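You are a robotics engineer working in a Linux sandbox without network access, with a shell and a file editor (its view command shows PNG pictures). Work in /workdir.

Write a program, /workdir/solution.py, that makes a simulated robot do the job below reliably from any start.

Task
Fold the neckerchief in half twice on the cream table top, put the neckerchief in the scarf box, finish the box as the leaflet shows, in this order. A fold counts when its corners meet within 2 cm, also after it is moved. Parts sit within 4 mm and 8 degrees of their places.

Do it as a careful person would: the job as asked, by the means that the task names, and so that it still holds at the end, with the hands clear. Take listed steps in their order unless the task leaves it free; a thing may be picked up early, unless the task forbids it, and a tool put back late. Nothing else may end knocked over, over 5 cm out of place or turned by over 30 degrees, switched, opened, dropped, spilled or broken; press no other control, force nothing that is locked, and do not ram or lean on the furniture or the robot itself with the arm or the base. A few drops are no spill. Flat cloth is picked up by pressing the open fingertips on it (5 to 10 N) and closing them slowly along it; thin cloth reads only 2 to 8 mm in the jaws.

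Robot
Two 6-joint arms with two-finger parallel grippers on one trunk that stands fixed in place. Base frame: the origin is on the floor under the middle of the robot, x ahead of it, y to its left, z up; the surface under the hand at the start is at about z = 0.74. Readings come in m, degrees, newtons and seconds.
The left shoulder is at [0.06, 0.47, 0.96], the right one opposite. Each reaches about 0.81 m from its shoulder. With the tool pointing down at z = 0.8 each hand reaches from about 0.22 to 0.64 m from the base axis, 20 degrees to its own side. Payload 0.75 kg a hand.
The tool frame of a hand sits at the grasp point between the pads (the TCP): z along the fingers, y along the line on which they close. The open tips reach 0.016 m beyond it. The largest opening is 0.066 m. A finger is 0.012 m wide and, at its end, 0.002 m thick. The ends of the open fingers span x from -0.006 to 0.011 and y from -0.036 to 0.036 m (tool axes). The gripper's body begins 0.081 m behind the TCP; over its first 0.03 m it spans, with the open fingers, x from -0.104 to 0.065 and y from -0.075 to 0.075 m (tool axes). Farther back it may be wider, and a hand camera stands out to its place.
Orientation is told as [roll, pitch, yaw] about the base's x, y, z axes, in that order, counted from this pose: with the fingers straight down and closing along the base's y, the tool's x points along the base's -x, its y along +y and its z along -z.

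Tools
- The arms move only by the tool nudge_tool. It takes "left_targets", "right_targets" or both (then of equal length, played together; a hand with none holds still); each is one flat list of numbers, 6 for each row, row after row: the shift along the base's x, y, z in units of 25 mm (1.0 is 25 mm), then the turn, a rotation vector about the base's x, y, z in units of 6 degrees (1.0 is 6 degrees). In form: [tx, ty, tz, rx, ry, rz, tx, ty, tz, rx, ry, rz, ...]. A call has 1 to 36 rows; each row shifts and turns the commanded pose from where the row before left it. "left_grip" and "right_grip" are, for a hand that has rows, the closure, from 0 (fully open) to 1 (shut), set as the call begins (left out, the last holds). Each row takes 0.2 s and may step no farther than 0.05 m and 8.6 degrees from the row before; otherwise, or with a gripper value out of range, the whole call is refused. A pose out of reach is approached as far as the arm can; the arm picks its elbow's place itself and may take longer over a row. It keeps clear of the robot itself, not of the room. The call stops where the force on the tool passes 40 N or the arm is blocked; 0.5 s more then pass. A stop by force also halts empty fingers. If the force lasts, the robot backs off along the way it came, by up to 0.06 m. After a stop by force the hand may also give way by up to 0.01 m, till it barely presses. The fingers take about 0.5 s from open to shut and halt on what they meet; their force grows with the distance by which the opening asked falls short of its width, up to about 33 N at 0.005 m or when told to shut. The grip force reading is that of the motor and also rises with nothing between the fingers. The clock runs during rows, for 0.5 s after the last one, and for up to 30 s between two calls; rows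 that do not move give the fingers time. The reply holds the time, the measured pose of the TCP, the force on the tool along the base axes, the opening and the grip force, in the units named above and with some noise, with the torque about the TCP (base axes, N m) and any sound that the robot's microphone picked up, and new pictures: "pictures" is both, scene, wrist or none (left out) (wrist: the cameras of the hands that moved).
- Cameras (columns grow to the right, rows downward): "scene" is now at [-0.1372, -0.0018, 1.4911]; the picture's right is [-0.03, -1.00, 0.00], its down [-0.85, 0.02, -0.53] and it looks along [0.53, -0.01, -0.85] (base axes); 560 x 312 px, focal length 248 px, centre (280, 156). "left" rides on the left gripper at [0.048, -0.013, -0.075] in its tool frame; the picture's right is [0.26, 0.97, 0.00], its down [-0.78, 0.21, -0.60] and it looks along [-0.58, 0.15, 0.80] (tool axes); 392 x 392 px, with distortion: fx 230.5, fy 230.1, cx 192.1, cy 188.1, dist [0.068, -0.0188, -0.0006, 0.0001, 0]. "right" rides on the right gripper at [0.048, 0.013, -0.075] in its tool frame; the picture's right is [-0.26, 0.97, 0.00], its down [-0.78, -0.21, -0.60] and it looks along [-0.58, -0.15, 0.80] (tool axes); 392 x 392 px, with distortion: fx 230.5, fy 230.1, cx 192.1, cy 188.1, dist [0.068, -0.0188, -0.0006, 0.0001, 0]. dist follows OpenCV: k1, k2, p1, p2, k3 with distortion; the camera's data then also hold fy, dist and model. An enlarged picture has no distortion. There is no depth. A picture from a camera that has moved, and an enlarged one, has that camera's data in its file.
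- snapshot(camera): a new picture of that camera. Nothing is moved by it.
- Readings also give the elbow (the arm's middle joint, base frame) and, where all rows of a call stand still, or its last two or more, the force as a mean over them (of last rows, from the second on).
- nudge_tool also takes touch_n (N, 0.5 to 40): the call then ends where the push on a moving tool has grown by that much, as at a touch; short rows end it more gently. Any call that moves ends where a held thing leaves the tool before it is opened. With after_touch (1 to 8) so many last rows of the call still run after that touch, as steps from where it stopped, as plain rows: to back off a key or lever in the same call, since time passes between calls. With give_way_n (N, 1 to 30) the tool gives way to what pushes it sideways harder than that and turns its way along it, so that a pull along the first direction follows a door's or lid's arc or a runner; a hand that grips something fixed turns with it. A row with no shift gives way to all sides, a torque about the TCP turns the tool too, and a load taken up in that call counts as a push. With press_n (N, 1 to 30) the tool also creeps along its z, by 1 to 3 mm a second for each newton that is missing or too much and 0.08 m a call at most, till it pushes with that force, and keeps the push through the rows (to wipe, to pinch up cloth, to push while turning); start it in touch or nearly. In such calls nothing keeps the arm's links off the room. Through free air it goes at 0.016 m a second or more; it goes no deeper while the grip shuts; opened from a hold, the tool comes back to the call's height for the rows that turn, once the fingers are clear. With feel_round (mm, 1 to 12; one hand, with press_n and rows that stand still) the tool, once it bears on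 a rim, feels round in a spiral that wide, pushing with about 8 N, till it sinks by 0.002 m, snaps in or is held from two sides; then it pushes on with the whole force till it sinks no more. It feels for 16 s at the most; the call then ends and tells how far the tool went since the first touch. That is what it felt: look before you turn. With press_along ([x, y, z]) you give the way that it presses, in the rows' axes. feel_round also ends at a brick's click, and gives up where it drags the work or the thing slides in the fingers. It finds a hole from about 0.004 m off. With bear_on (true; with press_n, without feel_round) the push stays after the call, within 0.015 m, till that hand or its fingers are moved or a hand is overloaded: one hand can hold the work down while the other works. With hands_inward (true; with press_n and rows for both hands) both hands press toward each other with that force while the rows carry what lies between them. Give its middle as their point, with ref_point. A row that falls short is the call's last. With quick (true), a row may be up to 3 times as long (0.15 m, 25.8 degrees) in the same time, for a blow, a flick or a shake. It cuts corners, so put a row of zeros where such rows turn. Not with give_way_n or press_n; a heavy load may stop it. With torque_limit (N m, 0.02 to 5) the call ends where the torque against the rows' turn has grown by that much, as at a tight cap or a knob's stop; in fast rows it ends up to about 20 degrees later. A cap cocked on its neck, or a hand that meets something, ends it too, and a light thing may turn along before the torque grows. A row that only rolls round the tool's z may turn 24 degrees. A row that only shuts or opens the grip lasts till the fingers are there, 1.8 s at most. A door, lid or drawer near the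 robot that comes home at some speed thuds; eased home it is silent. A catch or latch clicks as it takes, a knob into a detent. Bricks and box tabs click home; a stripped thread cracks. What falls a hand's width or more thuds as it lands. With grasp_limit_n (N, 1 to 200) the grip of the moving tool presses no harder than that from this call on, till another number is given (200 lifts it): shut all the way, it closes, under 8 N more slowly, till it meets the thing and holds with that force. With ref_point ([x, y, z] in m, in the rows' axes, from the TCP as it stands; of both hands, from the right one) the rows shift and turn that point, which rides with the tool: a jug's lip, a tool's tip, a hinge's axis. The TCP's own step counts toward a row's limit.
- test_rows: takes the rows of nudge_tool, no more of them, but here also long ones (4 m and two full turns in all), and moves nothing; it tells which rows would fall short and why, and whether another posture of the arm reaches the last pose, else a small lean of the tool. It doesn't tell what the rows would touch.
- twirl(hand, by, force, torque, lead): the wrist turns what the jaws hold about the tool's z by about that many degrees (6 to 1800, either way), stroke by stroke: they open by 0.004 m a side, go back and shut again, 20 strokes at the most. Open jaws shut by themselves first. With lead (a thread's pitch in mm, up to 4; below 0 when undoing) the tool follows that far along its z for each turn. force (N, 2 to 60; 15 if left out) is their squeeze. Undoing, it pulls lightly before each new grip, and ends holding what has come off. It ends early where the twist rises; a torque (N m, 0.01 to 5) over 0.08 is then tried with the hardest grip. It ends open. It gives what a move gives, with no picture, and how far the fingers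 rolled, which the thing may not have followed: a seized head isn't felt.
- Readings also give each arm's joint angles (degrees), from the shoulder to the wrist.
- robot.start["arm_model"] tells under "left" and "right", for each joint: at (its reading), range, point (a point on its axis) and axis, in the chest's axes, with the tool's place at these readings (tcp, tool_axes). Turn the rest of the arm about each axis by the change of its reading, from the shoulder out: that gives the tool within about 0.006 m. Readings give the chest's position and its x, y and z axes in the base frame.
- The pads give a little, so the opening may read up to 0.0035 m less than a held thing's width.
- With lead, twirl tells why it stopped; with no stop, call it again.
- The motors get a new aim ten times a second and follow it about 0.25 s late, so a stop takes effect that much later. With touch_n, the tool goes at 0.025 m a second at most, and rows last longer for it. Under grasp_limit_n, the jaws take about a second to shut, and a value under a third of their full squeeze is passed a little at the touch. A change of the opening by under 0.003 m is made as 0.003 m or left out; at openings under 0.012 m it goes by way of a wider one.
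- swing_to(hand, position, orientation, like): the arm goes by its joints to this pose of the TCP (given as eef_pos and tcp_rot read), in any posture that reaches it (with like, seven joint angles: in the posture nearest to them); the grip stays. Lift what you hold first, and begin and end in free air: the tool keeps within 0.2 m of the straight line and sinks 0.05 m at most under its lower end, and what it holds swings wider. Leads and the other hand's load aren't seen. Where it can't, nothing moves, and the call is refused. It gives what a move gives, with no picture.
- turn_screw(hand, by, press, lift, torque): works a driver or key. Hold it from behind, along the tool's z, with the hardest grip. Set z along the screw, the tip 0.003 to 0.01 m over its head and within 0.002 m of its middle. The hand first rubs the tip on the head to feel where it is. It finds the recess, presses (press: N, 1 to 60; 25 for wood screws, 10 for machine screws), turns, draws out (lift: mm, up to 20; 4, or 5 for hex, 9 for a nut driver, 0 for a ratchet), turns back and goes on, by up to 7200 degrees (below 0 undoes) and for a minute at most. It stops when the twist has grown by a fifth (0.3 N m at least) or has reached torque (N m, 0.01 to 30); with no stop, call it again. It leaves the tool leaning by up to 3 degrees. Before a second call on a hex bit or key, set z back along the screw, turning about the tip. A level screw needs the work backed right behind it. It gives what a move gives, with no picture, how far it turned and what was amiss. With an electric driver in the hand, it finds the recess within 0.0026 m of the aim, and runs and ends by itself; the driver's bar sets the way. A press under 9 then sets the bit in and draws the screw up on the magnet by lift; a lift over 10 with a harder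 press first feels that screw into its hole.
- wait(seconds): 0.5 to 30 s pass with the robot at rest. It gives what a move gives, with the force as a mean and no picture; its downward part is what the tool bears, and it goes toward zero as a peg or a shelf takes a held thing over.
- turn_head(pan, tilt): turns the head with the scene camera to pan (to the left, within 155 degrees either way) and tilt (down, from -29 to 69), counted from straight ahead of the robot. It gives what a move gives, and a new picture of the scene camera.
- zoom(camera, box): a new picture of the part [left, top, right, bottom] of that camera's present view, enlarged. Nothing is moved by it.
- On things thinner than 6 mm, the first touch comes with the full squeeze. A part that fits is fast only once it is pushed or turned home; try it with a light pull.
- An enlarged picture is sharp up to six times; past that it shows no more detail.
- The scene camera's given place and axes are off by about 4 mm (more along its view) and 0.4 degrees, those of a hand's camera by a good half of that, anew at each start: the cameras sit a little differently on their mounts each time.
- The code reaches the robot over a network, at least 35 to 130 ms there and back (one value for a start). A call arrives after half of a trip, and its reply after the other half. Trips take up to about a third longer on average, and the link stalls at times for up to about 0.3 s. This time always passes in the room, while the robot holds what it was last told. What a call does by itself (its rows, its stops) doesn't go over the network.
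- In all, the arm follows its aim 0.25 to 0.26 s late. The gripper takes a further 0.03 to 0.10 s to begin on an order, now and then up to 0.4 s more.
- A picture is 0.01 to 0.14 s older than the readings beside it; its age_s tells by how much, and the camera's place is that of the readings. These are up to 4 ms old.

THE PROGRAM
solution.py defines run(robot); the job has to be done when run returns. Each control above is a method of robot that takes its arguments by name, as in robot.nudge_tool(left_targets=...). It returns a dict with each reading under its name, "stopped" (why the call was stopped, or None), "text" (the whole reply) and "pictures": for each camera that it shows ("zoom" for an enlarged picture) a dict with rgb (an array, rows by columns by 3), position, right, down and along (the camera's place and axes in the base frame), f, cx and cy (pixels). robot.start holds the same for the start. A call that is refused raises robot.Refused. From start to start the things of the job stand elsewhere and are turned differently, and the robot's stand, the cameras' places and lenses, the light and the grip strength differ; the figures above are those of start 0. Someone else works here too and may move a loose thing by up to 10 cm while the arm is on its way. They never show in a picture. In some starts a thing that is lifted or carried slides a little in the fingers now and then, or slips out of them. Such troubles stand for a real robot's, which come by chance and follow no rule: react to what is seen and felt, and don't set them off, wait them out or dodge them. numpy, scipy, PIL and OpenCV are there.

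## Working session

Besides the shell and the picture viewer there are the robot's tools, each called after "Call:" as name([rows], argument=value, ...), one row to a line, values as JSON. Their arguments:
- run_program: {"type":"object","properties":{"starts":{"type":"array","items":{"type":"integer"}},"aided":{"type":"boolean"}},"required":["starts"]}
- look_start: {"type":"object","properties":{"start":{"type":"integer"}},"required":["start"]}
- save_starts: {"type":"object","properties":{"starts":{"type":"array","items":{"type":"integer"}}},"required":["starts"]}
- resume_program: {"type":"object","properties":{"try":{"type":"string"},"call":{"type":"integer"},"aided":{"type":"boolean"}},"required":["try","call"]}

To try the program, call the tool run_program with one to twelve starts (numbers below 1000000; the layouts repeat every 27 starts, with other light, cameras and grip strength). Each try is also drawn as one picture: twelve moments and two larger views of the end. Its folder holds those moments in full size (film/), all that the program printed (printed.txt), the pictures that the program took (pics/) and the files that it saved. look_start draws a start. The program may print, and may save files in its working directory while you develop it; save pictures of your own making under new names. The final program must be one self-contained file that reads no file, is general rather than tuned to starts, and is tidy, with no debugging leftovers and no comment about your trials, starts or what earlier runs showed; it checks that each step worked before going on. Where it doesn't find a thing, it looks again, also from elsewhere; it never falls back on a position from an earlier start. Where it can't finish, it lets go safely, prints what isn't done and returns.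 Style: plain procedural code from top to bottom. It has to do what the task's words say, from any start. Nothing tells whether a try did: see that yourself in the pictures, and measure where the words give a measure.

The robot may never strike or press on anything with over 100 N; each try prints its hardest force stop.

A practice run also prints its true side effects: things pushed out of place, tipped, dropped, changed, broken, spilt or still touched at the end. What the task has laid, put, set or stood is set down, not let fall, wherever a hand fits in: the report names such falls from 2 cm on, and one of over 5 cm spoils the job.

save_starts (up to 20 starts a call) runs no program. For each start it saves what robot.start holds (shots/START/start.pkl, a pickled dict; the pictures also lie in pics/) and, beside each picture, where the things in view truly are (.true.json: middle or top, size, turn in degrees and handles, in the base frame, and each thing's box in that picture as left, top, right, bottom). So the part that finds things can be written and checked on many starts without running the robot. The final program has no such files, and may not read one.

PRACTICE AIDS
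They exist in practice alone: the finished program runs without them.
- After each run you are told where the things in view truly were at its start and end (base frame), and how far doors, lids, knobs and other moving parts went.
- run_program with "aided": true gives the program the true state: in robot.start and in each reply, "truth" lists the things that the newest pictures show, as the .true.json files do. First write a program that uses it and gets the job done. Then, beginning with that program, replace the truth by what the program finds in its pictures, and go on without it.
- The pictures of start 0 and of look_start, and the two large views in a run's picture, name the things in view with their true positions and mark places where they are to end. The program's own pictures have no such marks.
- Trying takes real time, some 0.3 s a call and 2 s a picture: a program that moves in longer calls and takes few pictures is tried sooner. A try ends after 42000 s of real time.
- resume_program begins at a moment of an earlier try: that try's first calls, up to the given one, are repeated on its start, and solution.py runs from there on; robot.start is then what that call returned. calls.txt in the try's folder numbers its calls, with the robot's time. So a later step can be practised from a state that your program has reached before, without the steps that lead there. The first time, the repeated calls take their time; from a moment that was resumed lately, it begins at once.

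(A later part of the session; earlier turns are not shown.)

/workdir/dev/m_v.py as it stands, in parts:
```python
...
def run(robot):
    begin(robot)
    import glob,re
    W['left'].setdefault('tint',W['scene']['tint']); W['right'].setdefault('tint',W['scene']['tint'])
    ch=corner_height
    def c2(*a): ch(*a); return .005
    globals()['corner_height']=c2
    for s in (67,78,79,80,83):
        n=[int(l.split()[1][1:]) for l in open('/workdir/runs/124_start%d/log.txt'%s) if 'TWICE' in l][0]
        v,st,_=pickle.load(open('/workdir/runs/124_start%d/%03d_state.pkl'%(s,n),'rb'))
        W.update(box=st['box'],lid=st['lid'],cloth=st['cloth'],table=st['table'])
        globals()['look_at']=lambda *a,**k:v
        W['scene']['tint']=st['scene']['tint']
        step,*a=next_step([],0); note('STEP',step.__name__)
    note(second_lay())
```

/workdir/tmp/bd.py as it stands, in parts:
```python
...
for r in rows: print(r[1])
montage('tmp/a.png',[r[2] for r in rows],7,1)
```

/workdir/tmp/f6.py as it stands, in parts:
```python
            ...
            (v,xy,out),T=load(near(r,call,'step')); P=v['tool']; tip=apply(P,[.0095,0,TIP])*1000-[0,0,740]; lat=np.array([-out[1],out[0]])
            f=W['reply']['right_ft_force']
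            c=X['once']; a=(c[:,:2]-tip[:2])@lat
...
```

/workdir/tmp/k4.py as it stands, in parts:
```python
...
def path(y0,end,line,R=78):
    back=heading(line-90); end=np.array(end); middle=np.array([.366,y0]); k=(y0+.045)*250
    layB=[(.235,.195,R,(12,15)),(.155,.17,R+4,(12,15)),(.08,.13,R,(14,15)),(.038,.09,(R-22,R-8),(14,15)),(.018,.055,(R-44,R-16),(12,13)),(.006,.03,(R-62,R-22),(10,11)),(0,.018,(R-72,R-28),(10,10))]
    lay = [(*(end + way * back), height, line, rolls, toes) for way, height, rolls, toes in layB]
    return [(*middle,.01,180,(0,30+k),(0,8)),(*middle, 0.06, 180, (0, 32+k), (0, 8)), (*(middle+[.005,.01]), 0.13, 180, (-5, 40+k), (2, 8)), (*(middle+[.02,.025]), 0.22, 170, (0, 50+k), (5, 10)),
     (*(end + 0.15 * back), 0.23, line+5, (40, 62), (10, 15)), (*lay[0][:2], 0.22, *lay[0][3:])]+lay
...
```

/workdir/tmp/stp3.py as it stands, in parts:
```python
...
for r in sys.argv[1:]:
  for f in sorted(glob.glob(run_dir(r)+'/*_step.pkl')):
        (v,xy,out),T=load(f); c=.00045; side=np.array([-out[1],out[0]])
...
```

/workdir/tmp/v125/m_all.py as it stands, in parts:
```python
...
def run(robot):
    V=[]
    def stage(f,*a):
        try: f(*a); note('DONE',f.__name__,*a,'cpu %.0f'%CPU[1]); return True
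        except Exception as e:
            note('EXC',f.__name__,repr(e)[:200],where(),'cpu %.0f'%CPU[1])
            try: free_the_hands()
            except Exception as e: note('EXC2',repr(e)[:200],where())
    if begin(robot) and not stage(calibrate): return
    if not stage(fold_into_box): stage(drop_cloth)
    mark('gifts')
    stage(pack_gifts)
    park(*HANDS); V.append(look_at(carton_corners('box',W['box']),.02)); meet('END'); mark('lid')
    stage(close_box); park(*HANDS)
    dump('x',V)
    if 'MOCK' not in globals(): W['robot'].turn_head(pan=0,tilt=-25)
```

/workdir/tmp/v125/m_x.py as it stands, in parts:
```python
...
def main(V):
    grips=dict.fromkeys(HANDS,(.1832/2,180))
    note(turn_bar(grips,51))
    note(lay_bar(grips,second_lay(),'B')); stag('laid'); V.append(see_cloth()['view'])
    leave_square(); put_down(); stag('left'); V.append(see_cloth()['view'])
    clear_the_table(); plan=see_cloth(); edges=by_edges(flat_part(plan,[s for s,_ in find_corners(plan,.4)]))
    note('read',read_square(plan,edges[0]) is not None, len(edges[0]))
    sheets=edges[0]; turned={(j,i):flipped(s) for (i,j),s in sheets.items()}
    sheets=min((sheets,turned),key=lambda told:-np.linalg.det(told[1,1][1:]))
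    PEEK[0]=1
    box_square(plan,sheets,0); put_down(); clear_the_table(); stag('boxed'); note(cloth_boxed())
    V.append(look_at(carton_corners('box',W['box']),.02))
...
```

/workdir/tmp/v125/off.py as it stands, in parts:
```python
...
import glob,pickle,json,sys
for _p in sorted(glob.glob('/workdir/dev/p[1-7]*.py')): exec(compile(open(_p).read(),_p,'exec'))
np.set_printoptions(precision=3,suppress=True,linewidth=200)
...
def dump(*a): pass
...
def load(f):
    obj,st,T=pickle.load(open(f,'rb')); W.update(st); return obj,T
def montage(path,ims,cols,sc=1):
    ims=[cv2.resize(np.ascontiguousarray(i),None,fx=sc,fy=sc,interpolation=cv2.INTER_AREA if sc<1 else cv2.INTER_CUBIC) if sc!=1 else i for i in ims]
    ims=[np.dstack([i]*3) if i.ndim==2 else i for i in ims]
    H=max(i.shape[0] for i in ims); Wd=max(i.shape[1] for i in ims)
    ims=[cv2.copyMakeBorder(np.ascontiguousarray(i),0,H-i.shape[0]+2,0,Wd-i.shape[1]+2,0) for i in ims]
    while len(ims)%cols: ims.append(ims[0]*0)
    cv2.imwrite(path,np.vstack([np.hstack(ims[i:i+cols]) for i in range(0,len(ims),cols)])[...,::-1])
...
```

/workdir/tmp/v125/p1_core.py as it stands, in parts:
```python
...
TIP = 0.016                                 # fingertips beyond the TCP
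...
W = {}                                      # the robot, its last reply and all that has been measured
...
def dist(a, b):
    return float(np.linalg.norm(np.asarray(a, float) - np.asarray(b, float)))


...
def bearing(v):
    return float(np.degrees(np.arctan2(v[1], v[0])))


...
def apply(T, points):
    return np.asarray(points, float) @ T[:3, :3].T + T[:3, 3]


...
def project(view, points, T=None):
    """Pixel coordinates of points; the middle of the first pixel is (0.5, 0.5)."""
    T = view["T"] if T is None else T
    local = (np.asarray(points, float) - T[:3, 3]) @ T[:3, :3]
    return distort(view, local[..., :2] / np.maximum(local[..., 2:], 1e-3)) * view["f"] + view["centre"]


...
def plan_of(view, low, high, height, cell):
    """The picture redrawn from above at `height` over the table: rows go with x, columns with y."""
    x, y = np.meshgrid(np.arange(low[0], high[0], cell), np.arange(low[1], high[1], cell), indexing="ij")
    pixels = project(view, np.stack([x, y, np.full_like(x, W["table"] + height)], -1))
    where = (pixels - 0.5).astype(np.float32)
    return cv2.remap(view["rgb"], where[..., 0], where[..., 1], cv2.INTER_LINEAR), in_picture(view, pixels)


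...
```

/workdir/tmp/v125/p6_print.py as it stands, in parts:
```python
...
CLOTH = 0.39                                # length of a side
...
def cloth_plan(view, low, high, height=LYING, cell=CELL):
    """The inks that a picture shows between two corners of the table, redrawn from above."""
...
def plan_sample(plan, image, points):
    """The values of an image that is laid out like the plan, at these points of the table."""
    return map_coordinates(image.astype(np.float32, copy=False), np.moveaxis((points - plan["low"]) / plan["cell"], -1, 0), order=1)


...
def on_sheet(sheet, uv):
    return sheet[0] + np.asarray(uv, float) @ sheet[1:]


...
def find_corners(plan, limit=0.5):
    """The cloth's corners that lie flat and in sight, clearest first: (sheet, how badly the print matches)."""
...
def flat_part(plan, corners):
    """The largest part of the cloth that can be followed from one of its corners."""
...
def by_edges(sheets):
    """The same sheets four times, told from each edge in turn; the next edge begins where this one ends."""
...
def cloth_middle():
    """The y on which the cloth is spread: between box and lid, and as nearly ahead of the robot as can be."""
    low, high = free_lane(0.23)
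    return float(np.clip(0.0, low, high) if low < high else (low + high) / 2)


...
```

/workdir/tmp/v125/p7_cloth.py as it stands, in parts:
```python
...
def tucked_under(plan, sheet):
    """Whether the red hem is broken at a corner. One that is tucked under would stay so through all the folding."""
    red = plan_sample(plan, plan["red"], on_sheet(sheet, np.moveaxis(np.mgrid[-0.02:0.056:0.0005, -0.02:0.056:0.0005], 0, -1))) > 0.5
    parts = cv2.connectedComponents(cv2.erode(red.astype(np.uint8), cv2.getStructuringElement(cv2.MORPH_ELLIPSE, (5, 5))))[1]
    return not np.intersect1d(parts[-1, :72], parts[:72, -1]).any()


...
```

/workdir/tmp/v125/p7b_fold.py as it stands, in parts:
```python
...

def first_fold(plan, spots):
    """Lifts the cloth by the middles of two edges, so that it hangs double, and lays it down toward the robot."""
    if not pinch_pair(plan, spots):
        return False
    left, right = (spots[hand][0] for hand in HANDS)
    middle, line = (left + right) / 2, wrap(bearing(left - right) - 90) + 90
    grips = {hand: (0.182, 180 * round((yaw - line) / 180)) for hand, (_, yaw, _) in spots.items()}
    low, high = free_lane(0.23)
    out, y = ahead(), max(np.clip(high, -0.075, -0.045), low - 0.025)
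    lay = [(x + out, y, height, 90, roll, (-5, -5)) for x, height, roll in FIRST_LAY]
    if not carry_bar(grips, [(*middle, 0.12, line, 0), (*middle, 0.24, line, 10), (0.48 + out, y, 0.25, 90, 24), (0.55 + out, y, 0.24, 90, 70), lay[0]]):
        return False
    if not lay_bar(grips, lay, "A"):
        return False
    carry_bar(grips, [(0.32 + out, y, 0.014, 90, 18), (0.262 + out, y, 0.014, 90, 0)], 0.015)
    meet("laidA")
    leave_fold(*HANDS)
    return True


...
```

```bash
cd /workdir && cat > tmp/f10.py <<'E'
import sys,glob,re,numpy as np
def cs(l): return np.array([float(x) for x in l.split('[')[1].split(']')[0].split()])
rows=[]
for run in sys.argv[1:]:
 for d in sorted(glob.glob('/workdir/runs/%s_start*'%run)):
    cur=None; prev=None; once=[]
    for l in open(d+'/log.txt'):
        p=l.split()+['']
        if len(p)<4: continue
        if p[2]=='ONCE': once.append(cs(l))
        if p[2]=='STEP':
            cur=dict(id=d[14:].replace('start','')+':'+p[1][1:],again=prev=='second_fold',once=once[-2:]) if p[3]=='second_fold' else None; prev=p[3]
            if cur: rows.append(cur)
        if not cur: continue
        if p[2]=='step': cur['st']=cs(l)
        if p[2]=='spine': cur['sp']=float(p[3])
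        if p[2]=='DOT' and '[' in l: cur['dot']=cs(l)
        if p[2]=='length': cur['len']=float(p[3])*1000
        if p[2]=='pinched': cur.setdefault('R' if 'right' in l else 'L',float(re.findall(r'([\d.e-]+)\)\]',l)[0])*1e4)
        if p[2]=='laidB' and p[3]=='MEET': cur['res']=int(p[-2])
        if p[2]=='STATE': cur=None
if __name__=='__main__':
  for run in sys.argv[1:]:
    print(run,' '.join('%s%.0f/%.0f:R%.0f%s'%('*'*r['again'],r['st'].sum(),r['st'][1],r['R'],',L%.0f>%s'%(r['L'],r.get('res')) if 'L' in r else '') for r in sorted((r for r in rows if 'R' in r and 'st' in r and r['id'].startswith(run)),key=lambda r:r['st'].sum())))
E
python3 tmp/f10.py 116 117 118 119 120 121 122 123 124 125
```

```text
Traceback (most recent call last):
  File "/workdir/tmp/f10.py", line 7, in <module>
    for l in open(d+'/log.txt'):
             ~~~~^^^^^^^^^^^^^^
FileNotFoundError: [Errno 2] No such file or directory: '/workdir/runs/120_start0/log.txt'
```

```bash
cd /workdir && python3 tmp/f10.py 116 117 118 119 121 122 123 124 125
```

```text
Traceback (most recent call last):
  File "/workdir/tmp/f10.py", line 7, in <module>
    for l in open(d+'/log.txt'):
             ~~~~^^^^^^^^^^^^^^
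FileNotFoundError: [Errno 2] No such file or directory: '/workdir/runs/121_start1/log.txt'
```

```bash
cd /workdir && sed -i "s#for d in sorted(glob.glob('/workdir/runs/%s_start\*'%run)):#for d in sorted(f[:-8] for f in glob.glob('/workdir/runs/%s_start*/log.txt'%run)):#" tmp/f10.py; python3 tmp/f10.py 116 117 118 119 123 124 125
```

```text
116 
117 -3/-2:R20,L20>39 -1/-2:R21,L51>26 -1/-1:R24,L0>None -0/1:R33,L30>11 0/0:R20,L50>20 0/1:R18,L0>None 0/-1:R16,L0>None 0/1:R20,L45>35 0/0:R18,L5>None 1/2:R25,L28>14 1/0:R19,L28>19 2/1:R28,L8>None 2/1:R21,L33>28 3/1:R24,L24>36 3/2:R14,L38>45
118 2/-0:R26,L22>23 2/2:R22,L67>17 4/4:R17,L26>35 4/2:R24,L20>35 4/2:R25,L22>46 4/2:R17,L35>32 5/4:R18,L47>31 5/6:R22,L34>12 5/4:R20,L34>23 5/4:R40,L26>30 5/4:R22,L22>37 6/4:R24,L24>24 7/6:R22,L34>33 8/8:R12 8/5:R18,L21>28
119 3/2:R15,L22>76 3/2:R28,L17>18 4/1:R21,L34>14 4/6:R29,L19>20 5/2:R22,L16>34 5/4:R42,L36>21 6/4:R19,L34>34 7/5:R22,L51>18 9/8:R32,L106>36
123 4/4:R27,L19>20 5/4:R22,L20>27 5/4:R19,L124>24 8/6:R20,L16>16
124 1/3:R26,L0>None 2/3:R38,L16>294 *3/3:R19 3/3:R26,L31>28 4/4:R29,L43>49 4/4:R29,L16>17 4/3:R22,L31>10 5/6:R19 5/1:R22,L100>27 6/6:R21,L21>13
125 *-1/2:R0 *0/0:R18 1/0:R0 1/2:R18 2/2:R25,L18>49 2/2:R21,L32>14 2/2:R0 3/-0:R22,L18>47 *3/-0:R22,L25>15 3/1:R19 3/0:R31,L146>20 3/4:R21,L21>18 3/6:R30,L27>20 4/0:R14 4/3:R0 *4/2:R50,L104>38 5/2:R24,L18>33 6/4:R30,L27>20 *9/10:R18
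```

```bash
cd /workdir && cat > tmp/sv2.py <<'E'
import sys; sys.path.insert(0,'/workdir/dev'); sys.path.insert(0,'/workdir/tmp')
from off import *
from f10 import rows
ims=[]
for r in sorted((r for r in rows if 'R' in r),key=lambda r:r['R']):
    run,n=r['id'].split(':'); d='/workdir/runs/'+run.replace('_','_start')
    fs=sorted((int(f.split('/')[-1].split('_')[0]),f) for f in glob.glob(d+'/*_step.pkl')); fs=[f for k,f in fs if int(n)<k<int(n)+24+14*(r['id']=='125_115:427')]
    (v,xy,out),T=load(fs[-1]); c=project(v,apply(v['tool'],[.0095,0,TIP])); a=project(v,apply(v['tool'],[.0095,.02,TIP]))-c
    M=cv2.getRotationMatrix2D(tuple(c),bearing(a),1.6); M[:,2]+=[130-c[0],60-c[1]]
    im=cv2.warpAffine(v['rgb'],M,(260,110),flags=cv2.INTER_CUBIC); im=(255*(im/255)**.7).astype(np.uint8)
    cv2.putText(im,'%s R%.0f %s'%(r['id'][4:],r['R'],r['st'].round(1)),(2,12),0,.42,(0,255,255),1); ims.append(im)
montage('tmp/a.png',ims,5,1)
E
python3 tmp/sv2.py 125; grep -A12 "#314 STEP" runs/125_start112/log.txt | cut -c1-130;  grep -A9 "#286 STEP" runs/125_start114/log.txt | cut -c1-130
```

```text
530 #314 STEP second_fold
530 #315 quick rows 17 took 7.50 cpu 0.36
538 #315 close look right [-1.679 -0.143] 0.00
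544 #322 down [array([0.117, 1.147, 2.974])]
548 #324 pressed [array([3.565, 5.194, 7.47 ])]
548 #325 close look right [ 0.895 -1.279] 0.04
548 #327 step 4.05897889213146 [1.059 3.   ]
556 #328 pinched [('right', 0.0)]
561 #332 quick rows 14 took 3.40 cpu 0.01
565 #335 MARK look 335
565 #336 NODES 2 21
565 #337 STATE [ 0.434 -0.142  0.743  0.419 -0.142  0.745  0.419  0.242  0.747  0.426  0.239  0.741] 0.5
565 #337 STATE MEET [(10, 3, 2), (15, 1, 0)] max 384
437 #286 STEP second_fold
437 #287 quick rows 14 took 6.70 cpu 0.18
444 #287 close look right [3.419 1.433] 0.01
451 #294 down [array([ 1.076, -0.617,  2.238])]
454 #296 pressed [array([3.587, 1.68 , 9.206])]
454 #297 close look right [6.18  2.515] 0.02
454 #299 step 1.1089848951297514 [0.609 0.5  ]
460 #300 pinched [('right', 0.0)]
465 #304 quick rows 13 took 3.20 cpu 0.01
468 #309 MARK look 309Traceback (most recent call last):
  File "/workdir/tmp/sv2.py", line 8, in <module>
    (v,xy,out),T=load(fs[-1]); c=project(v,apply(v['tool'],[.0095,0,TIP])); a=project(v,apply(v['tool'],[.0095,.02,TIP]))-c
                      ~~^^^^
IndexError: list index out of range
```

View /workdir/tmp/a.png

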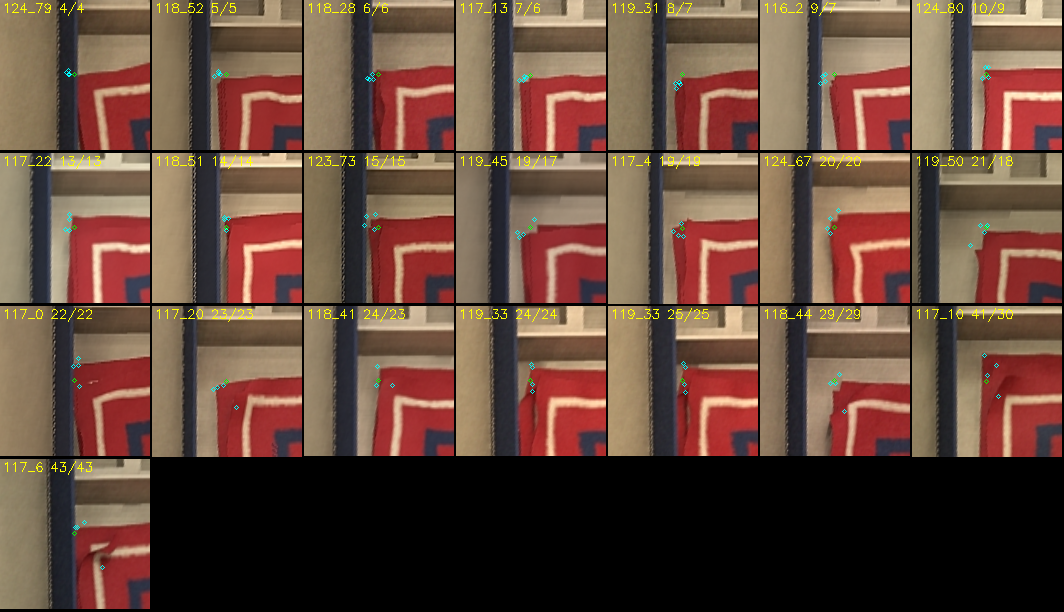

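```bash
cd /workdir && sed -i "s/if p\[2\]=='step': cur\['st'\]=cs(l)/if p[2]=='step': cur['st']=cs(l); cur['n']=int(p[1][1:])\n        if p[2]=='pressed' and 'R' not in cur: cur['pr']=np.array(eval(l[l.index('(['):l.index('])')+2]))/" tmp/f10.py; sed -i "s/^    fs=sorted.*/    fs=[d+'\/%03d_step.pkl'%r['n']]/" tmp/sv2.py; python3 tmp/sv2.py 125 && python3 - <<'E'
import sys; sys.argv=['x','123','124','125']; sys.path.insert(0,'/workdir/tmp'); sys.path.insert(0,'/workdir/dev')
from f10 import rows
from off import *
for r in sorted((r for r in rows if 'R' in r),key=lambda r:r['R']):
    (v,xy,out),T=load('/workdir/runs/'+r['id'].split(':')[0].replace('_','_start')+'/%03d_step.pkl'%r['n'])
    t=v['tool']; print(r['id'],'R%.0f'%r['R'],r['st'].round(1),'z%.1f'%r['pr'][2],'lean %.0f tilt %.1f'%(np.degrees(np.arccos(-t[2,2])),np.degrees(t[2,1])),'F%.0f'%W['reply']['right_ft_force'][2],xy.round(2))
E
```

```text
125_112:314 R0 [1.1 3. ] z7.5 lean 35 tilt 0.5 F11 [0.42 0.04]
125_114:286 R0 [0.6 0.5] z9.2 lean 31 tilt 0.1 F10 [ 0.44 -0.06]
125_115:427 R0 [-2.5  2. ] z6.5 lean 31 tilt 0.0 F10 [ 0.45 -0.04]
125_130:203 R0 [-0.1  2.5] z6.4 lean 30 tilt 0.0 F10 [ 0.44 -0.05]
125_130:415 R14 [3.1 0.5] z5.9 lean 31 tilt 0.7 F10 [ 0.44 -0.06]
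125_113:345 R18 [-0.9  9.5] z6.8 lean 30 tilt 0.1 F11 [ 0.45 -0.07]
125_114:311 R18 [-0.1  0.5] z9.4 lean 30 tilt 0.1 F10 [ 0.44 -0.05]
125_115:390 R18 [-0.2  1.5] z6.6 lean 31 tilt 0.2 F9 [ 0.44 -0.04]
123_69:733 R19 [1.8 3.5] z7.9 lean 31 tilt 0.4 F10 [ 0.44 -0.01]
124_82:348 R19 [-0.8  5.5] z7.0 lean 31 tilt 0.4 F10 [ 0.44 -0.05]
124_82:381 R19 [-0.4  3. ] z6.3 lean 31 tilt 0.2 F9 [ 0.45 -0.04]
125_113:322 R19 [2.1 1. ] z7.0 lean 31 tilt 0.3 F9 [ 0.44 -0.07]
123_73:483 R20 [2.  5.5] z7.2 lean 31 tilt 0.5 F11 [ 0.44 -0.05]
124_67:343 R21 [0.  5.5] z6.7 lean 31 tilt 0.4 F9 [ 0.44 -0.04]
125_109:270 R21 [-1.1  4.5] z6.7 lean 31 tilt 0.1 F11 [ 0.43 -0.05]
125_114:428 R21 [0.8 1.5] z9.3 lean 31 tilt 0.3 F10 [ 0.45 -0.06]
123_62:378 R22 [1.8 3.5] z6.9 lean 31 tilt 0.4 F10 [ 0.44 -0.05]
124_79:302 R22 [1.3 3. ] z8.0 lean 31 tilt 0.3 F9 [ 0.44 -0.05]
124_85:567 R22 [3.9 1. ] z7.8 lean 43 tilt 0.7 F10 [0.43 0.05]
125_110:230 R22 [ 3.  -0.5] z9.6 lean 43 tilt 0.4 F8 [0.44 0.04]
125_130:226 R22 [ 3.2 -0.5] z6.1 lean 31 tilt 0.4 F10 [ 0.44 -0.04]
125_108:316 R24 [2.3 2.5] z7.2 lean 31 tilt 0.3 F10 [ 0.43 -0.04]
125_130:526 R25 [-0.4  2.5] z6.5 lean 31 tilt 0.6 F10 [ 0.44 -0.06]
124_83:250 R26 [-1.7  3. ] z9.2 lean 43 tilt 0.2 F10 [0.44 0.05]
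124_83:630 R26 [-0.2  3. ] z8.4 lean 39 tilt 0.4 F8 [0.44 0.05]
123_72:390 R27 [-0.8  4.5] z6.6 lean 30 tilt 0.1 F10 [ 0.44 -0.05]
124_78:209 R29 [0.7 3.5] z6.5 lean 31 tilt 0.2 F9 [ 0.44 -0.07]
124_80:332 R29 [-0.8  4.5] z7.3 lean 31 tilt 0.4 F10 [ 0.44 -0.04]
125_111:297 R30 [1.8 4. ] z7.1 lean 31 tilt 0.2 F10 [ 0.43 -0.05]
125_133:320 R30 [-2.   5.5] z8.7 lean 30 tilt 0.3 F9 [ 0.44 -0.05]
125_117:397 R31 [2.6 0.5] z5.9 lean 31 tilt 0.1 F9 [ 0.44 -0.04]
124_86:287 R38 [-1.  3.] z5.9 lean 30 tilt 0.1 F11 [ 0.44 -0.07]
125_112:337 R50 [1.7 2.5] z6.7 lean 35 tilt 0.2 F10 [0.42 0.05]
```

View /workdir/tmp/a.png

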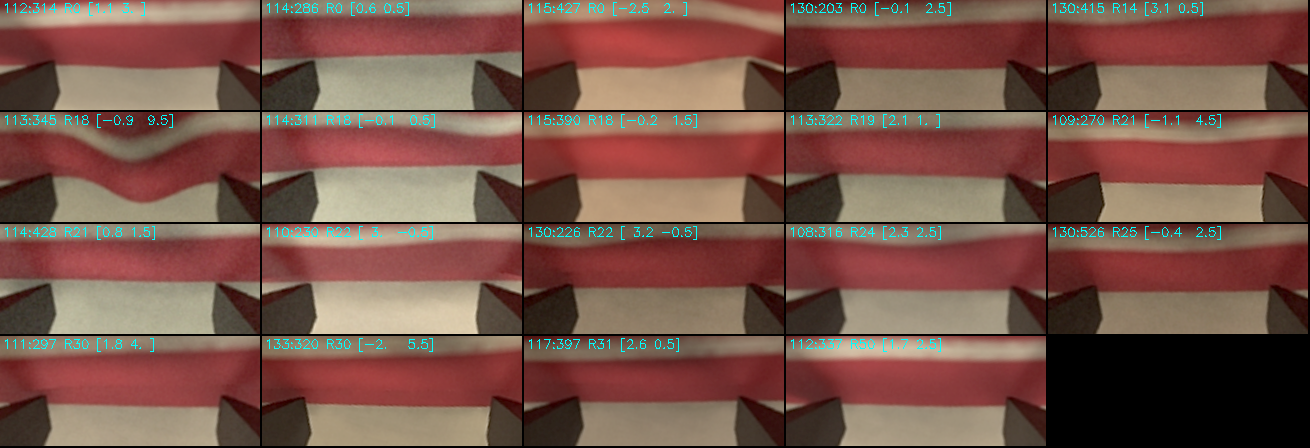

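```bash
cd /workdir && cat > tmp/f11.py <<'E'
import sys; sys.path.insert(0,'/workdir/tmp'); sys.path.insert(0,'/workdir/dev')
from f10 import rows
from off import *
out_=[]
for r in rows:
    if 'R' not in r or 'n' not in r: continue
    try: (v,xy,way),T=load('/workdir/runs/'+r['id'].split(':')[0].replace('_','_start')+'/%03d_step.pkl'%r['n'])
    except FileNotFoundError: continue
    tip=apply(v['tool'],[.0095,0,TIP]); xy=tip[:2]
    plan, steps = cloth_plan(v, xy - 0.06, xy + 0.06, tip[2]-W['table'], cell=0.001), np.arange(-0.02, 0.03, 0.0005)
    points = xy + steps[:, None, None] * way + np.linspace(-0.018, 0.018, 37)[:, None] * [-way[1], way[0]]
    room=1000*float(steps[plan_sample(plan, plan["red"], points).mean(1) > 0.5].max(initial=steps[0]))
    out_.append((room,r['st'].sum()-room,r['R'],r.get('res'),r['again'],r['id']))
import itertools
for k,g in itertools.groupby(sorted(out_,key=lambda o:o[:2]),key=lambda o:int(np.floor(o[0]+.01))):
    print('room',k,' '.join('%sb%.0f:R%.0f>%s'%('*'*o[4],o[1],o[2],o[3] or '-') for o in sorted(g,key=lambda o:o[1])))
E
python3 tmp/f11.py 117 118 119 123 124 125
```

```text
room -3 *b3:R18>- b4:R0>- b5:R22>47
room -2 b4:R21>14
room -1 b1:R18>- b3:R15>76
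room 0 b1:R21>28 b2:R26>23 b6:R19>34
room 1 b-1:R20>20 b-0:R26>- *b1:R22>15 b2:R14>- b2:R19>- b2:R25>46 b3:R21>14 b3:R29>20 b3:R22>10 b4:R19>24
room 2 *b-3:R0>- b-1:R18>- b-0:R25>49 b0:R26>28 b0:R28>18 b0:R22>17 b1:R31>20 b1:R24>35 b2:R22>27 b3:R24>33
room 3 b-2:R28>- b-1:R0>- b-0:R30>20 b0:R17>35 b1:R0>- b1:R18>31 b1:R22>12 b1:R17>32 b2:R22>34 b2:R22>27 b2:R30>20 b2:R22>37 b4:R22>18
room 4 b-5:R21>26 b-3:R19>19 b-2:R38>294 b-1:R24>36 *b-1:R19>- b-1:R29>49 *b-0:R50>38 b-0:R29>17 b1:R42>21 b2:R24>24 b3:R18>28
room 5 b-5:R33>11 b-5:R25>14 b-5:R16>- b-2:R27>20 b-2:R21>18 b-1:R19>- b0:R21>13 b0:R20>23 b0:R40>30 b1:R22>33 b3:R20>16
room 6 b-6:R20>35 b-3:R14>45
room 7 b-8:R24>- b-7:R18>-
room 8 b-11:R20>39 b-0:R12>- b1:R32>36
room 9 *b-1:R18>-
```

```bash
cd /workdir && cat tmp/hs.py; python3 tmp/hs.py 125 | cut -c1-200
```

```text
import sys,glob,re
for run in sys.argv[1:]:
 for d in sorted(glob.glob('/workdir/runs/%s_start*'%run),key=lambda d:int(d.split('start')[1])):
    t=None; prev='0'
    for l in open(d+'/log.txt'):
        p=l.split()
        if len(p)<4: continue
        if p[2]=='STEP':
            if t: print(t)
            t='%s:%s(%s)'%(d.split('start')[1],p[1][1:],prev) if p[3]=='spread_from_heap' else None; prev=p[3].split('_')[-1][0]+p[3][0]; t0=float(p[0])
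        if not t: continue
        if p[2]=='HOLD': t+=' '+(p[3][0].upper() if 'corner' in l else p[3][0])
        if p[2]=='lifted': t+='%d'%round(1e4*float(p[3].strip('[]')))
        if p[2]=='TRAILED' and p[3]=='MEET': t+=' ~'
        if p[2]=='hang0' and p[3]!='MEET': t+=' ='
        if p[2]=='SENSE': t+=' K%+dD%+dx%s'%(float(p[4]),float(p[5]),p[6])
        if p[2]=='taut': t+=' t%d'%float(re.findall(r'[\d.]+',l)[-1])
        if p[2]=='FAR': t+=' '+p[4]
    if t: print(t)
108:136(0) r24 ~ L21 = ~ R21 t299 K+1D+1x0 --
108:224(ff) L28 ~ ~ R21 = ~ L24 t297 K+1D+1x0 --
108:376(fs) L18 ~ R21 = ~ R35 ~ r21 = ~ = ~ ~ r21 = ~ R24 t300 K+1D+1x0 x1818133
109:111(0) r124
109:131(hs) R23 ~ L23 = ~ L23 t298 K+1D+1x0 --
110:133(0) R22 ~ l22 = ~ L22 t300 K+1D+1x0 --
110:283(fs) L26 ~ ~ r125 ~ R128 ~ r22 = ~ = ~ ~ R22 = ~ L22 t330 t332 K-1D+1x0 --
110:454(ff) L22 ~ r35 = ~ R22 t334 K+1D+1x1 x202920
111:143(0) r23 ~ l0 ~ l27 = ~ L19 = ~ R23 t286 K+1D+1x0 x
111:357(fs) L34 ~ ~ r34 = ~ R23 = ~ = ~ ~ l19 = ~ L23 t306 K+1D+1x0 x1923129
112:110(0) L20 ~ R20 = ~ L0 ~ l28 = ~ L20 t331 t335 K-1D+1x0 --
112:404(fs) L22 ~ r20 = ~ R22 t326 K+1D+1x1 --
113:109(0) R18
113:125(hs) r22 ~ L19 = ~ R21 t316 K+1D+1x0 T-
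113:368(fs) L26 ~ ~ r19 = ~ R22 t298 t343 K-1D+1x0 x
113:443(hs) l30 ~ r21 = ~ L22 = ~ R22 t298 K+1D+1x0 x182621
114:165(0) r0
114:186(hs) r18 ~ L21 = ~ R24 t301 K+1D+1x0 --
114:336(fs) R24 ~ L24 = ~ R21 t300 K+1D+1x0 --
115:133(0) r22 ~ l22 = ~ R22 = ~ = ~ ~ l22 = ~ L22 t335 t338 K-1D+1x1 x
115:252(hs) L20 ~ R18 = ~ R30 ~ r23 = ~ R23 t333 t341 K-1D+1x0 x
115:462(fs) L20 ~ R20 = ~ R0 ~ r22 = ~ R0000
116:145(cf) r115
116:167(hs) r101
116:189(hs) r22 ~ l22 = ~ R22 = ~ = ~ ~ L22 = ~ L22 t290 t298 K-1D+1x0 x
116:480(es) L22 ~ r25 = ~ R22 t300 K+1D+1x0 --182229
117:137(0) r22 ~ l27 = ~ L22 = ~ = ~ ~ r22 = ~ R22 t299 K+1D+1x0 x
117:299(es) L20 ~ r24 = ~ R19 t296 K+1D+1x0 --
117:459(fs) L22 ~ r19 = ~ R22 t300 K+1D+1x0 -T193143
130:104(0) R22 ~ l36 = ~ L22 t335 K+1D+1x0 --
130:280(fs) L22 ~ r29 = ~ R22 t299 K+1D+1x0 --
130:438(fs) L22 ~ R22 = ~ R22 t298 K+1D+1x0 --
133:150(0) r23 ~ l23 = ~ R19 = ~ = ~ ~ l27 = ~ L30 ~ l23 = ~ L23 t298 K+1D+1x0 --
```

```bash
cd /workdir && python3 tmp/hs.py 123 124 | grep -o "= ~ = ~ .\{0,3\}" | sort | uniq -c; cat > tmp/f12.py <<'E'
import sys; sys.path.insert(0,'/workdir/dev')
from off import *
def cs(l): return np.array([float(x) for x in l.split('[')[1].split(']')[0].split()])
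ims=[]
for run in sys.argv[1:]:
 for d in sorted(glob.glob('/workdir/runs/%s_start*'%run)):
    cur=None
    for l in open(d+'/log.txt'):
        p=l.split()
        if len(p)<4: continue
        if p[2]=='STATE' and p[3]!='MEET':
            c=cs(l).reshape(4,3); n=int(p[1][1:])
            if cur and float(p[-2])<.6:
                c0,n0=cur; v,Tr=load(d+'/%03d_state.pkl'%n0); lo=np.array((.15,cloth_middle()-.27)); hi=np.array((.69,cloth_middle()+.27))
                plan=cloth_plan(v,lo,hi); sheets=flat_part(plan,[s for s,_ in find_corners(plan,.4)]); edges=by_edges(sheets)
                near_=sorted(edges,key=lambda e:e[min(e,key=sum)][0,0])[:2]; near_.sort(key=lambda e:-e[min(e,key=sum)][0,1])
                k=np.argsort(c0[:,0]); nr=sorted(k[:2],key=lambda i:-c0[i,1]); fr=sorted(k[2:],key=lambda i:-c0[i,1])
                s='%s:%d n%d'%(d[14:].replace('start',''),n0,len(sheets)); bad=False
                for e,i,j in zip(near_,nr,fr):
                    sh=e[min(e,key=sum)]; off_=((c[i]-c[j])*1000).round().astype(int); T=tucked_under(plan,sh); dd=1000*dist(sh[0],c0[i,:2])
                    s+=' | %s%s d%.0f > %s'%('-T'[int(T)],'m '[(0,0) in e],dd,off_); bad|=T or dd>12 or np.linalg.norm(off_)>21
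                if bad: print(s)
                else: ims.append(0)
            cur=None
        if p[2]=='STEP' and p[3]=='first_fold': cur=(c,n)
print(len(ims),'others')
E
python3 tmp/f12.py 123 124 125
```

```text
      1 = ~ = ~ L ~
      1 = ~ = ~ L0 
      1 = ~ = ~ L21
      1 = ~ = ~ L22
      1 = ~ = ~ R17
      1 = ~ = ~ R22
      5 = ~ = ~ ~ L
      2 = ~ = ~ ~ R
      8 = ~ = ~ ~ l
      4 = ~ = ~ ~ r
      1 = ~ = ~ ~ ~Traceback (most recent call last):
  File "/workdir/tmp/f12.py", line 13, in <module>
    if cur and float(p[-2])<.6:
               ~~~~~^^^^^^^
ValueError: could not convert string to float: '0.743]'
```

```bash
cd /workdir && sed -i 's/float(p\[-2\])<.6/float(p[-1])<.6/' tmp/f12.py; python3 tmp/f12.py 123 124 125
```

```text
123_69:531 n49 | -  d6 > [14  7 -2] | -  d20 > [ 7 14  5]
123_69:698 n48 | -  d3 > [12 11 -4] | Tm d35 > [ 5 11 -2]
123_71:271 n49 | -  d4 > [14 10 -4] | T  d11 > [  1  23 -11]
124_67:298 n48 | -  d3 > [15  3 -5] | T  d7 > [12  3  3]
124_78:150 n49 | -  d6 > [14 10 -8] | T  d11 > [15  3 -1]
124_79:245 n49 | T  d11 > [ 9 -3  0] | T  d18 > [12 -6 -1]
124_81:532 n48 | -  d1 > [ 11   5 -15] | Tm d23 > [ 0 19 -2]
124_82:305 n48 | -  d6 > [14  8 -6] | Tm d39 > [12 -1 -1]
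124_83:434 n47 | T  d33 > [ -3 -16 -11] | -  d11 > [6 0 1]
124_83:587 n49 | -  d21 > [ -2 -20 -10] | -  d6 > [11 -3 -5]
124_84:239 n48 | -  d0 > [12 -1  0] | Tm d10 > [12 -2 -3]
124_84:381 n41 | Tm d33 > [13  8 -2] | Tm d43 > [44 14 -1]
124_84:685 n49 | -  d7 > [23 10 -3] | -  d17 > [-5 17  1]
124_85:510 n44 | Tm d40 > [  1 -12   7] | Tm d39 > [9 3 5]
125_108:197 n49 | -  d29 > [18 11  1] | -  d26 > [-8 21  5]
125_108:289 n48 | Tm d50 > [13 -3  4] | T  d24 > [15 -7 -3]
125_110:427 n39 | -  d1 > [  9 -29   0] | Tm d16 > [-48 -31   0]
125_112:280 n49 | T  d7 > [ 8 -4 -6] | -  d12 > [14 -2 -3]
125_112:467 n49 | -  d3 > [ 24  19 -14] | -  d16 > [13  7 -1]
125_113:288 n49 | -  d15 > [ -6 -14  -3] | -  d5 > [11  1 -1]
125_115:363 n41 | Tm d112 > [  8  -6 -14] | -  d1 > [ 24 -23 -14]
125_130:169 n49 | T  d5 > [ 7 -2  0] | T  d8 > [12 -6 -6]
125_130:499 n48 | Tm d37 > [  0 -28 -11] | -  d3 > [13 -2 -4]
125_133:291 n49 | -  d4 > [14 14 -3] | T  d16 > [11 -1 -3]
13 others
```

```bash
cd /workdir && cat > tmp/f13.py <<'E'
import sys; sys.path.insert(0,'/workdir/dev')
from off import *
def cs(l): return np.array([float(x) for x in l.split('[')[1].split(']')[0].split()])
S=[]
for run in sys.argv[1:]:
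 for d in sorted(glob.glob('/workdir/runs/%s_start*'%run)):
    cur=None
    for l in open(d+'/log.txt'):
        p=l.split()
        if len(p)<4: continue
        if p[2]=='STATE' and p[3]!='MEET':
            c=cs(l).reshape(4,3); n=int(p[1][1:])
            if cur and float(p[-1])<.6:
                c0,n0=cur; k=np.argsort(c0[:,0]); nr=sorted(k[:2],key=lambda i:-c0[i,1]); fr=sorted(k[2:],key=lambda i:-c0[i,1])
                S.append(dict(f=d+'/%03d_state.pkl'%n,id='%s:%d'%(d[15:].replace('start',''),n),low=c[nr],up=c[fr],nr=nr,fr=fr,later=[]))
            elif S and S[-1]['f'].startswith(d) and last in('second_fold','box_square') and float(p[-1])<.3: S[-1]['later'].append(c)
            cur=None
        if p[2]=='STEP':
            last=p[3]
            if p[3]=='first_fold': cur=(c,n)
        if p[2]=='DONE' and p[3]=='fold_into_box': pass
        if p[2]=='BOXED' and p[3]!='MEET' and S: S[-1]['later'].append(cs(l).reshape(4,3))
pickle.dump(S,open('/workdir/tmp/once.pkl','wb'))
ims=[]
for s in S:
    v,Tr=load(s['f'])
    for k in (0,1):
        mid=s['up'][k][:2]+[0,.008*(2*k-1)]; lo=mid-.03; c=.0006
        im=plan_of(v,lo,mid+.03,.002,c)[0][::-1,::-1].copy(); im=(255*(im/255)**.8).astype(np.uint8)
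        for p,col in ((s['low'][k],(0,255,255)),(s['up'][k],(0,255,0))): q=(p[:2]-lo)/c; cv2.circle(im,(int(im.shape[1]-1-q[1]),int(im.shape[0]-1-q[0])),1,col,-1)
        if k: im=im[:,::-1].copy()
        o=(s['low'][k]-s['up'][k])*1000*[1,2*k-1,1]
        cv2.putText(im,'%s%d,%d,%d'%('LR'[k],*o.round()),(1,10),0,.36,(0,0,0),1); ims.append((o[1]-.5*o[0],im))
ims.sort(key=lambda a:-a[0]); montage('tmp/a.png',[i for _,i in ims[:52]],13,1)
E
python3 tmp/f13.py 123 124 125
```

```text
(no output)
```

View /workdir/tmp/a.png

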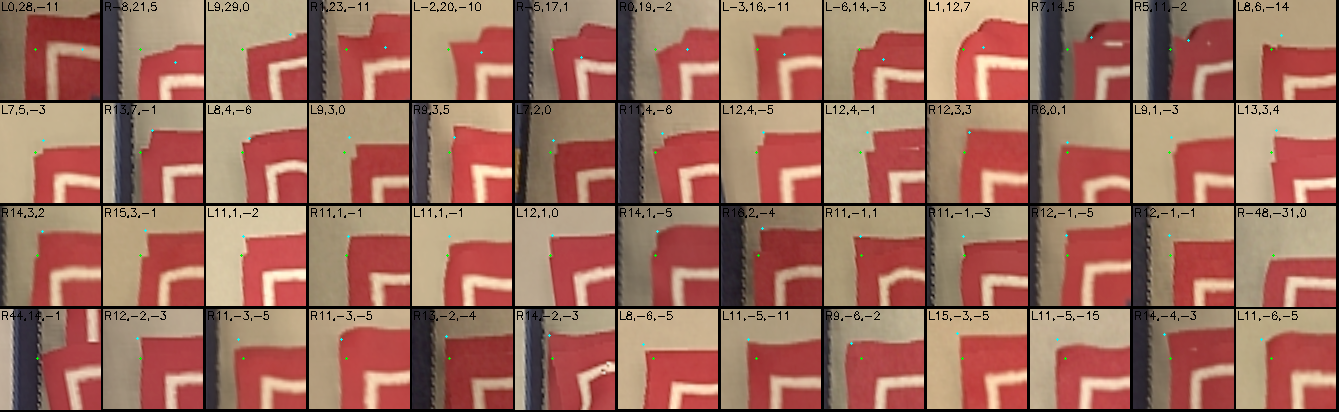

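```bash
cd /workdir && sed -n '/^def cloth_outline/,/^def /p' dev/p6_print.py; cat > tmp/f14.py <<'E'
import sys; sys.path.insert(0,'/workdir/dev')
from off import *
S=pickle.load(open('/workdir/tmp/once.pkl','rb')); good=[]
for s in S:
    v,Tr=load(s['f']); lo=np.array((.15,cloth_middle()-.32)); hi=np.array((.59,cloth_middle()+.27))
    plan=cloth_plan(v,lo,hi); edges=by_edges(flat_part(plan,[x for x,_ in find_corners(plan,.4)]))
    edge = next((edge for edge in edges if all(node in edge for node in ((0, 0), (3, 0), (6, 0), (3, 1))) and edge[3, 0][2][0] < -0.9), None)
    if edge is None: print(s['id'],'none'); continue
    ends = sorted([(on_sheet(edge[i, 0], (u, 0)), way * edge[i, 0][1], edge[i, 0][2]) for i, u, way in ((0, 0, 1), (6, CLOTH, -1))],key=lambda e:-e[0][1])
    for k,(corner,u,w) in enumerate(ends):
        fine=cloth_plan(v,corner-.07,corner+.07,cell=.0005)
        uv=np.moveaxis(np.mgrid[0:0.05:0.002,-0.03:0.008:0.0005],0,-1)
        red=plan_sample(fine,fine['red'],corner+uv@[u,w])>.5
        h=30-.5*red.argmax(1)
        o=(s['low'][k]-s['up'][k])*1000*[1,2*k-1,1]; notch=h[8:20].max()-h[4:7].min()
        if o[1]>10 or notch>2.6: print(s['id'],'LR'[k],s['nr'][k],o.round().astype(int),'notch',notch,'h',h[2:20:2].round().astype(int),[[round(1000*dist(c[s['nr'][k]],p)) for p in c] for c in s['later'][:2]])
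        else: good.append(notch)
print(sorted(np.round(good,1).tolist()))
E
python3 tmp/f14.py
```

```text
def cloth_outline(plan):
    """The outline of the largest piece of cloth in the plan, as cells and as a filled mask."""
    filled = np.zeros(plan["red"].shape, np.uint8)
    closed = cv2.morphologyEx(plan["red"].astype(np.uint8), cv2.MORPH_CLOSE, cv2.getStructuringElement(cv2.MORPH_ELLIPSE, (11, 11)))
    outlines = cv2.findContours(closed, cv2.RETR_EXTERNAL, cv2.CHAIN_APPROX_NONE)[0]
    if not outlines or max(map(cv2.contourArea, outlines)) * plan["cell"] ** 2 < 0.002:
        raise Trouble("the neckerchief is not in sight")
    outline = max(outlines, key=cv2.contourArea)
    return outline[:, 0, ::-1], cv2.drawContours(filled, [outline], -1, 1, -1)


BORDER_PATCHES = [patch((CLOTH / 2 - 0.026, CLOTH / 2 + 0.026), (0.006, depth)) for depth in (0.036, 0.058)]


def find_borders(plan, worth):
23_69:572 L 0 [14 -7 -2] notch 3.0 h [6 6 6 6 8 8 9 9 9] []
23_69:572 R 1 [ 7 14  5] notch 5.5 h [ 2  7 12 12 12 12 12 12 11] []
23_69:725 R 1 [ 5 11 -2] notch 10.0 h [ 2  0  4  8  9 10 10 10 10] [[10, 0, 6, 22]]
23_71:305 R 3 [  1  23 -11] notch 13.0 h [ 2  0  0  1  2 13 13 13 12] []
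24_78:201 R 1 [15  3 -1] notch 12.5 h [30 -6  6  6  6  6  6  6  6] [[7, 0, 12, 12]]
24_81:569 R 3 [ 0 19 -2] notch 9.5 h [-6 -4 -3  0  5  6  4  4  4] []
24_83:476 L 3 [ -3  16 -11] notch 4.5 h [-1 -1 -1  0  4  4  4  4  4] []
24_83:622 L 3 [ -2  20 -10] notch 8.5 h [-1  0 -1  0  6  8  8  7  7] [[30, 22, 20, 0], [30, 22, 20, 0]]
24_84:430 none
24_84:720 L 0 [ 23 -10  -3] notch 4.0 h [5 4 4 4 4 6 6 7 7] []
24_84:720 R 1 [-5 17  1] notch 8.5 h [-2 -1  0  2  7  7  6  6  5] []
24_85:559 L 1 [ 1 12  7] notch 10.5 h [30 -2  0  2  7  8  8  7  6] [[23, 0, 15, 26], [23, 0, 15, 26]]
25_108:224 R 1 [-8 21  5] notch 7.0 h [-4 -2 -2  0  1  4  4  4  4] []
25_109:270 L 2 [ 8 -6 -5] notch 3.0 h [2 4 3 4 4 5 5 6 6] [[16, 17, 0, 19], [17, 13, 0, 16]]
25_109:270 R 3 [11  4 -6] notch 3.0 h [-3  3  4  5  5  5  6  6  6] [[4, 3, 19, 0], [5, 4, 16, 0]]
25_110:454 L 1 [ 9 29  0] notch 3.0 h [-6 -4 -4 -4 -4 -3 -4 -3 -1] []
25_112:314 L 3 [ 8  4 -6] notch 6.0 h [-1  1  2  4  4  4  6  6  6] [[26, 12, 5, 0]]
25_112:494 R 3 [13  7 -1] notch 4.0 h [-4  2  6  6  6  6  6  6  6] []
25_113:322 L 3 [-6 14 -3] notch 10.0 h [-2 -2 -2  6  8  8  8  6  7] []
25_114:286 L 3 [ 7  5 -3] notch 3.0 h [-3  0  2  2  2  2  2  2  4] []
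25_115:390 R 0 [ 24 -23 -14] notch 3.5 h [1 2 2 2 2 2 3 4 4] []
25_117:397 R 1 [14  1 -5] notch 3.0 h [-2  8 10 11 11 11 10 10 10] [[4, 0, 8, 17]]
25_130:415 L 0 [ 10 -12  -5] notch 3.0 h [2 2 3 3 4 4 4 4 6] []
25_130:526 L 3 [  0  28 -11] notch 1.5 h [2 2 1 2 2 2 0 2 2] [[49, 47, 4, 0]]
25_133:320 L 0 [ 14 -14  -3] notch 5.5 h [4 4 3 3 4 5 6 8 8] [[0, 7, 9, 21], [0, 3, 2, 18]]
[-1.0, -1.0, -1.0, -0.5, -0.5, -0.5, -0.5, -0.5, 0.0, 0.0, 0.0, 0.0, 0.0, 0.0, 0.0, 0.0, 0.0, 0.0, 0.0, 0.0, 0.0, 0.0, 0.5, 0.5, 0.5, 0.5, 0.5, 0.5, 0.5, 0.5, 0.5, 0.5, 0.5, 0.5, 1.0, 1.0, 1.0, 1.0, 1.0, 1.5, 1.5, 2.0, 2.0, 2.0, 2.0, 2.0, 2.5, 2.5]
```

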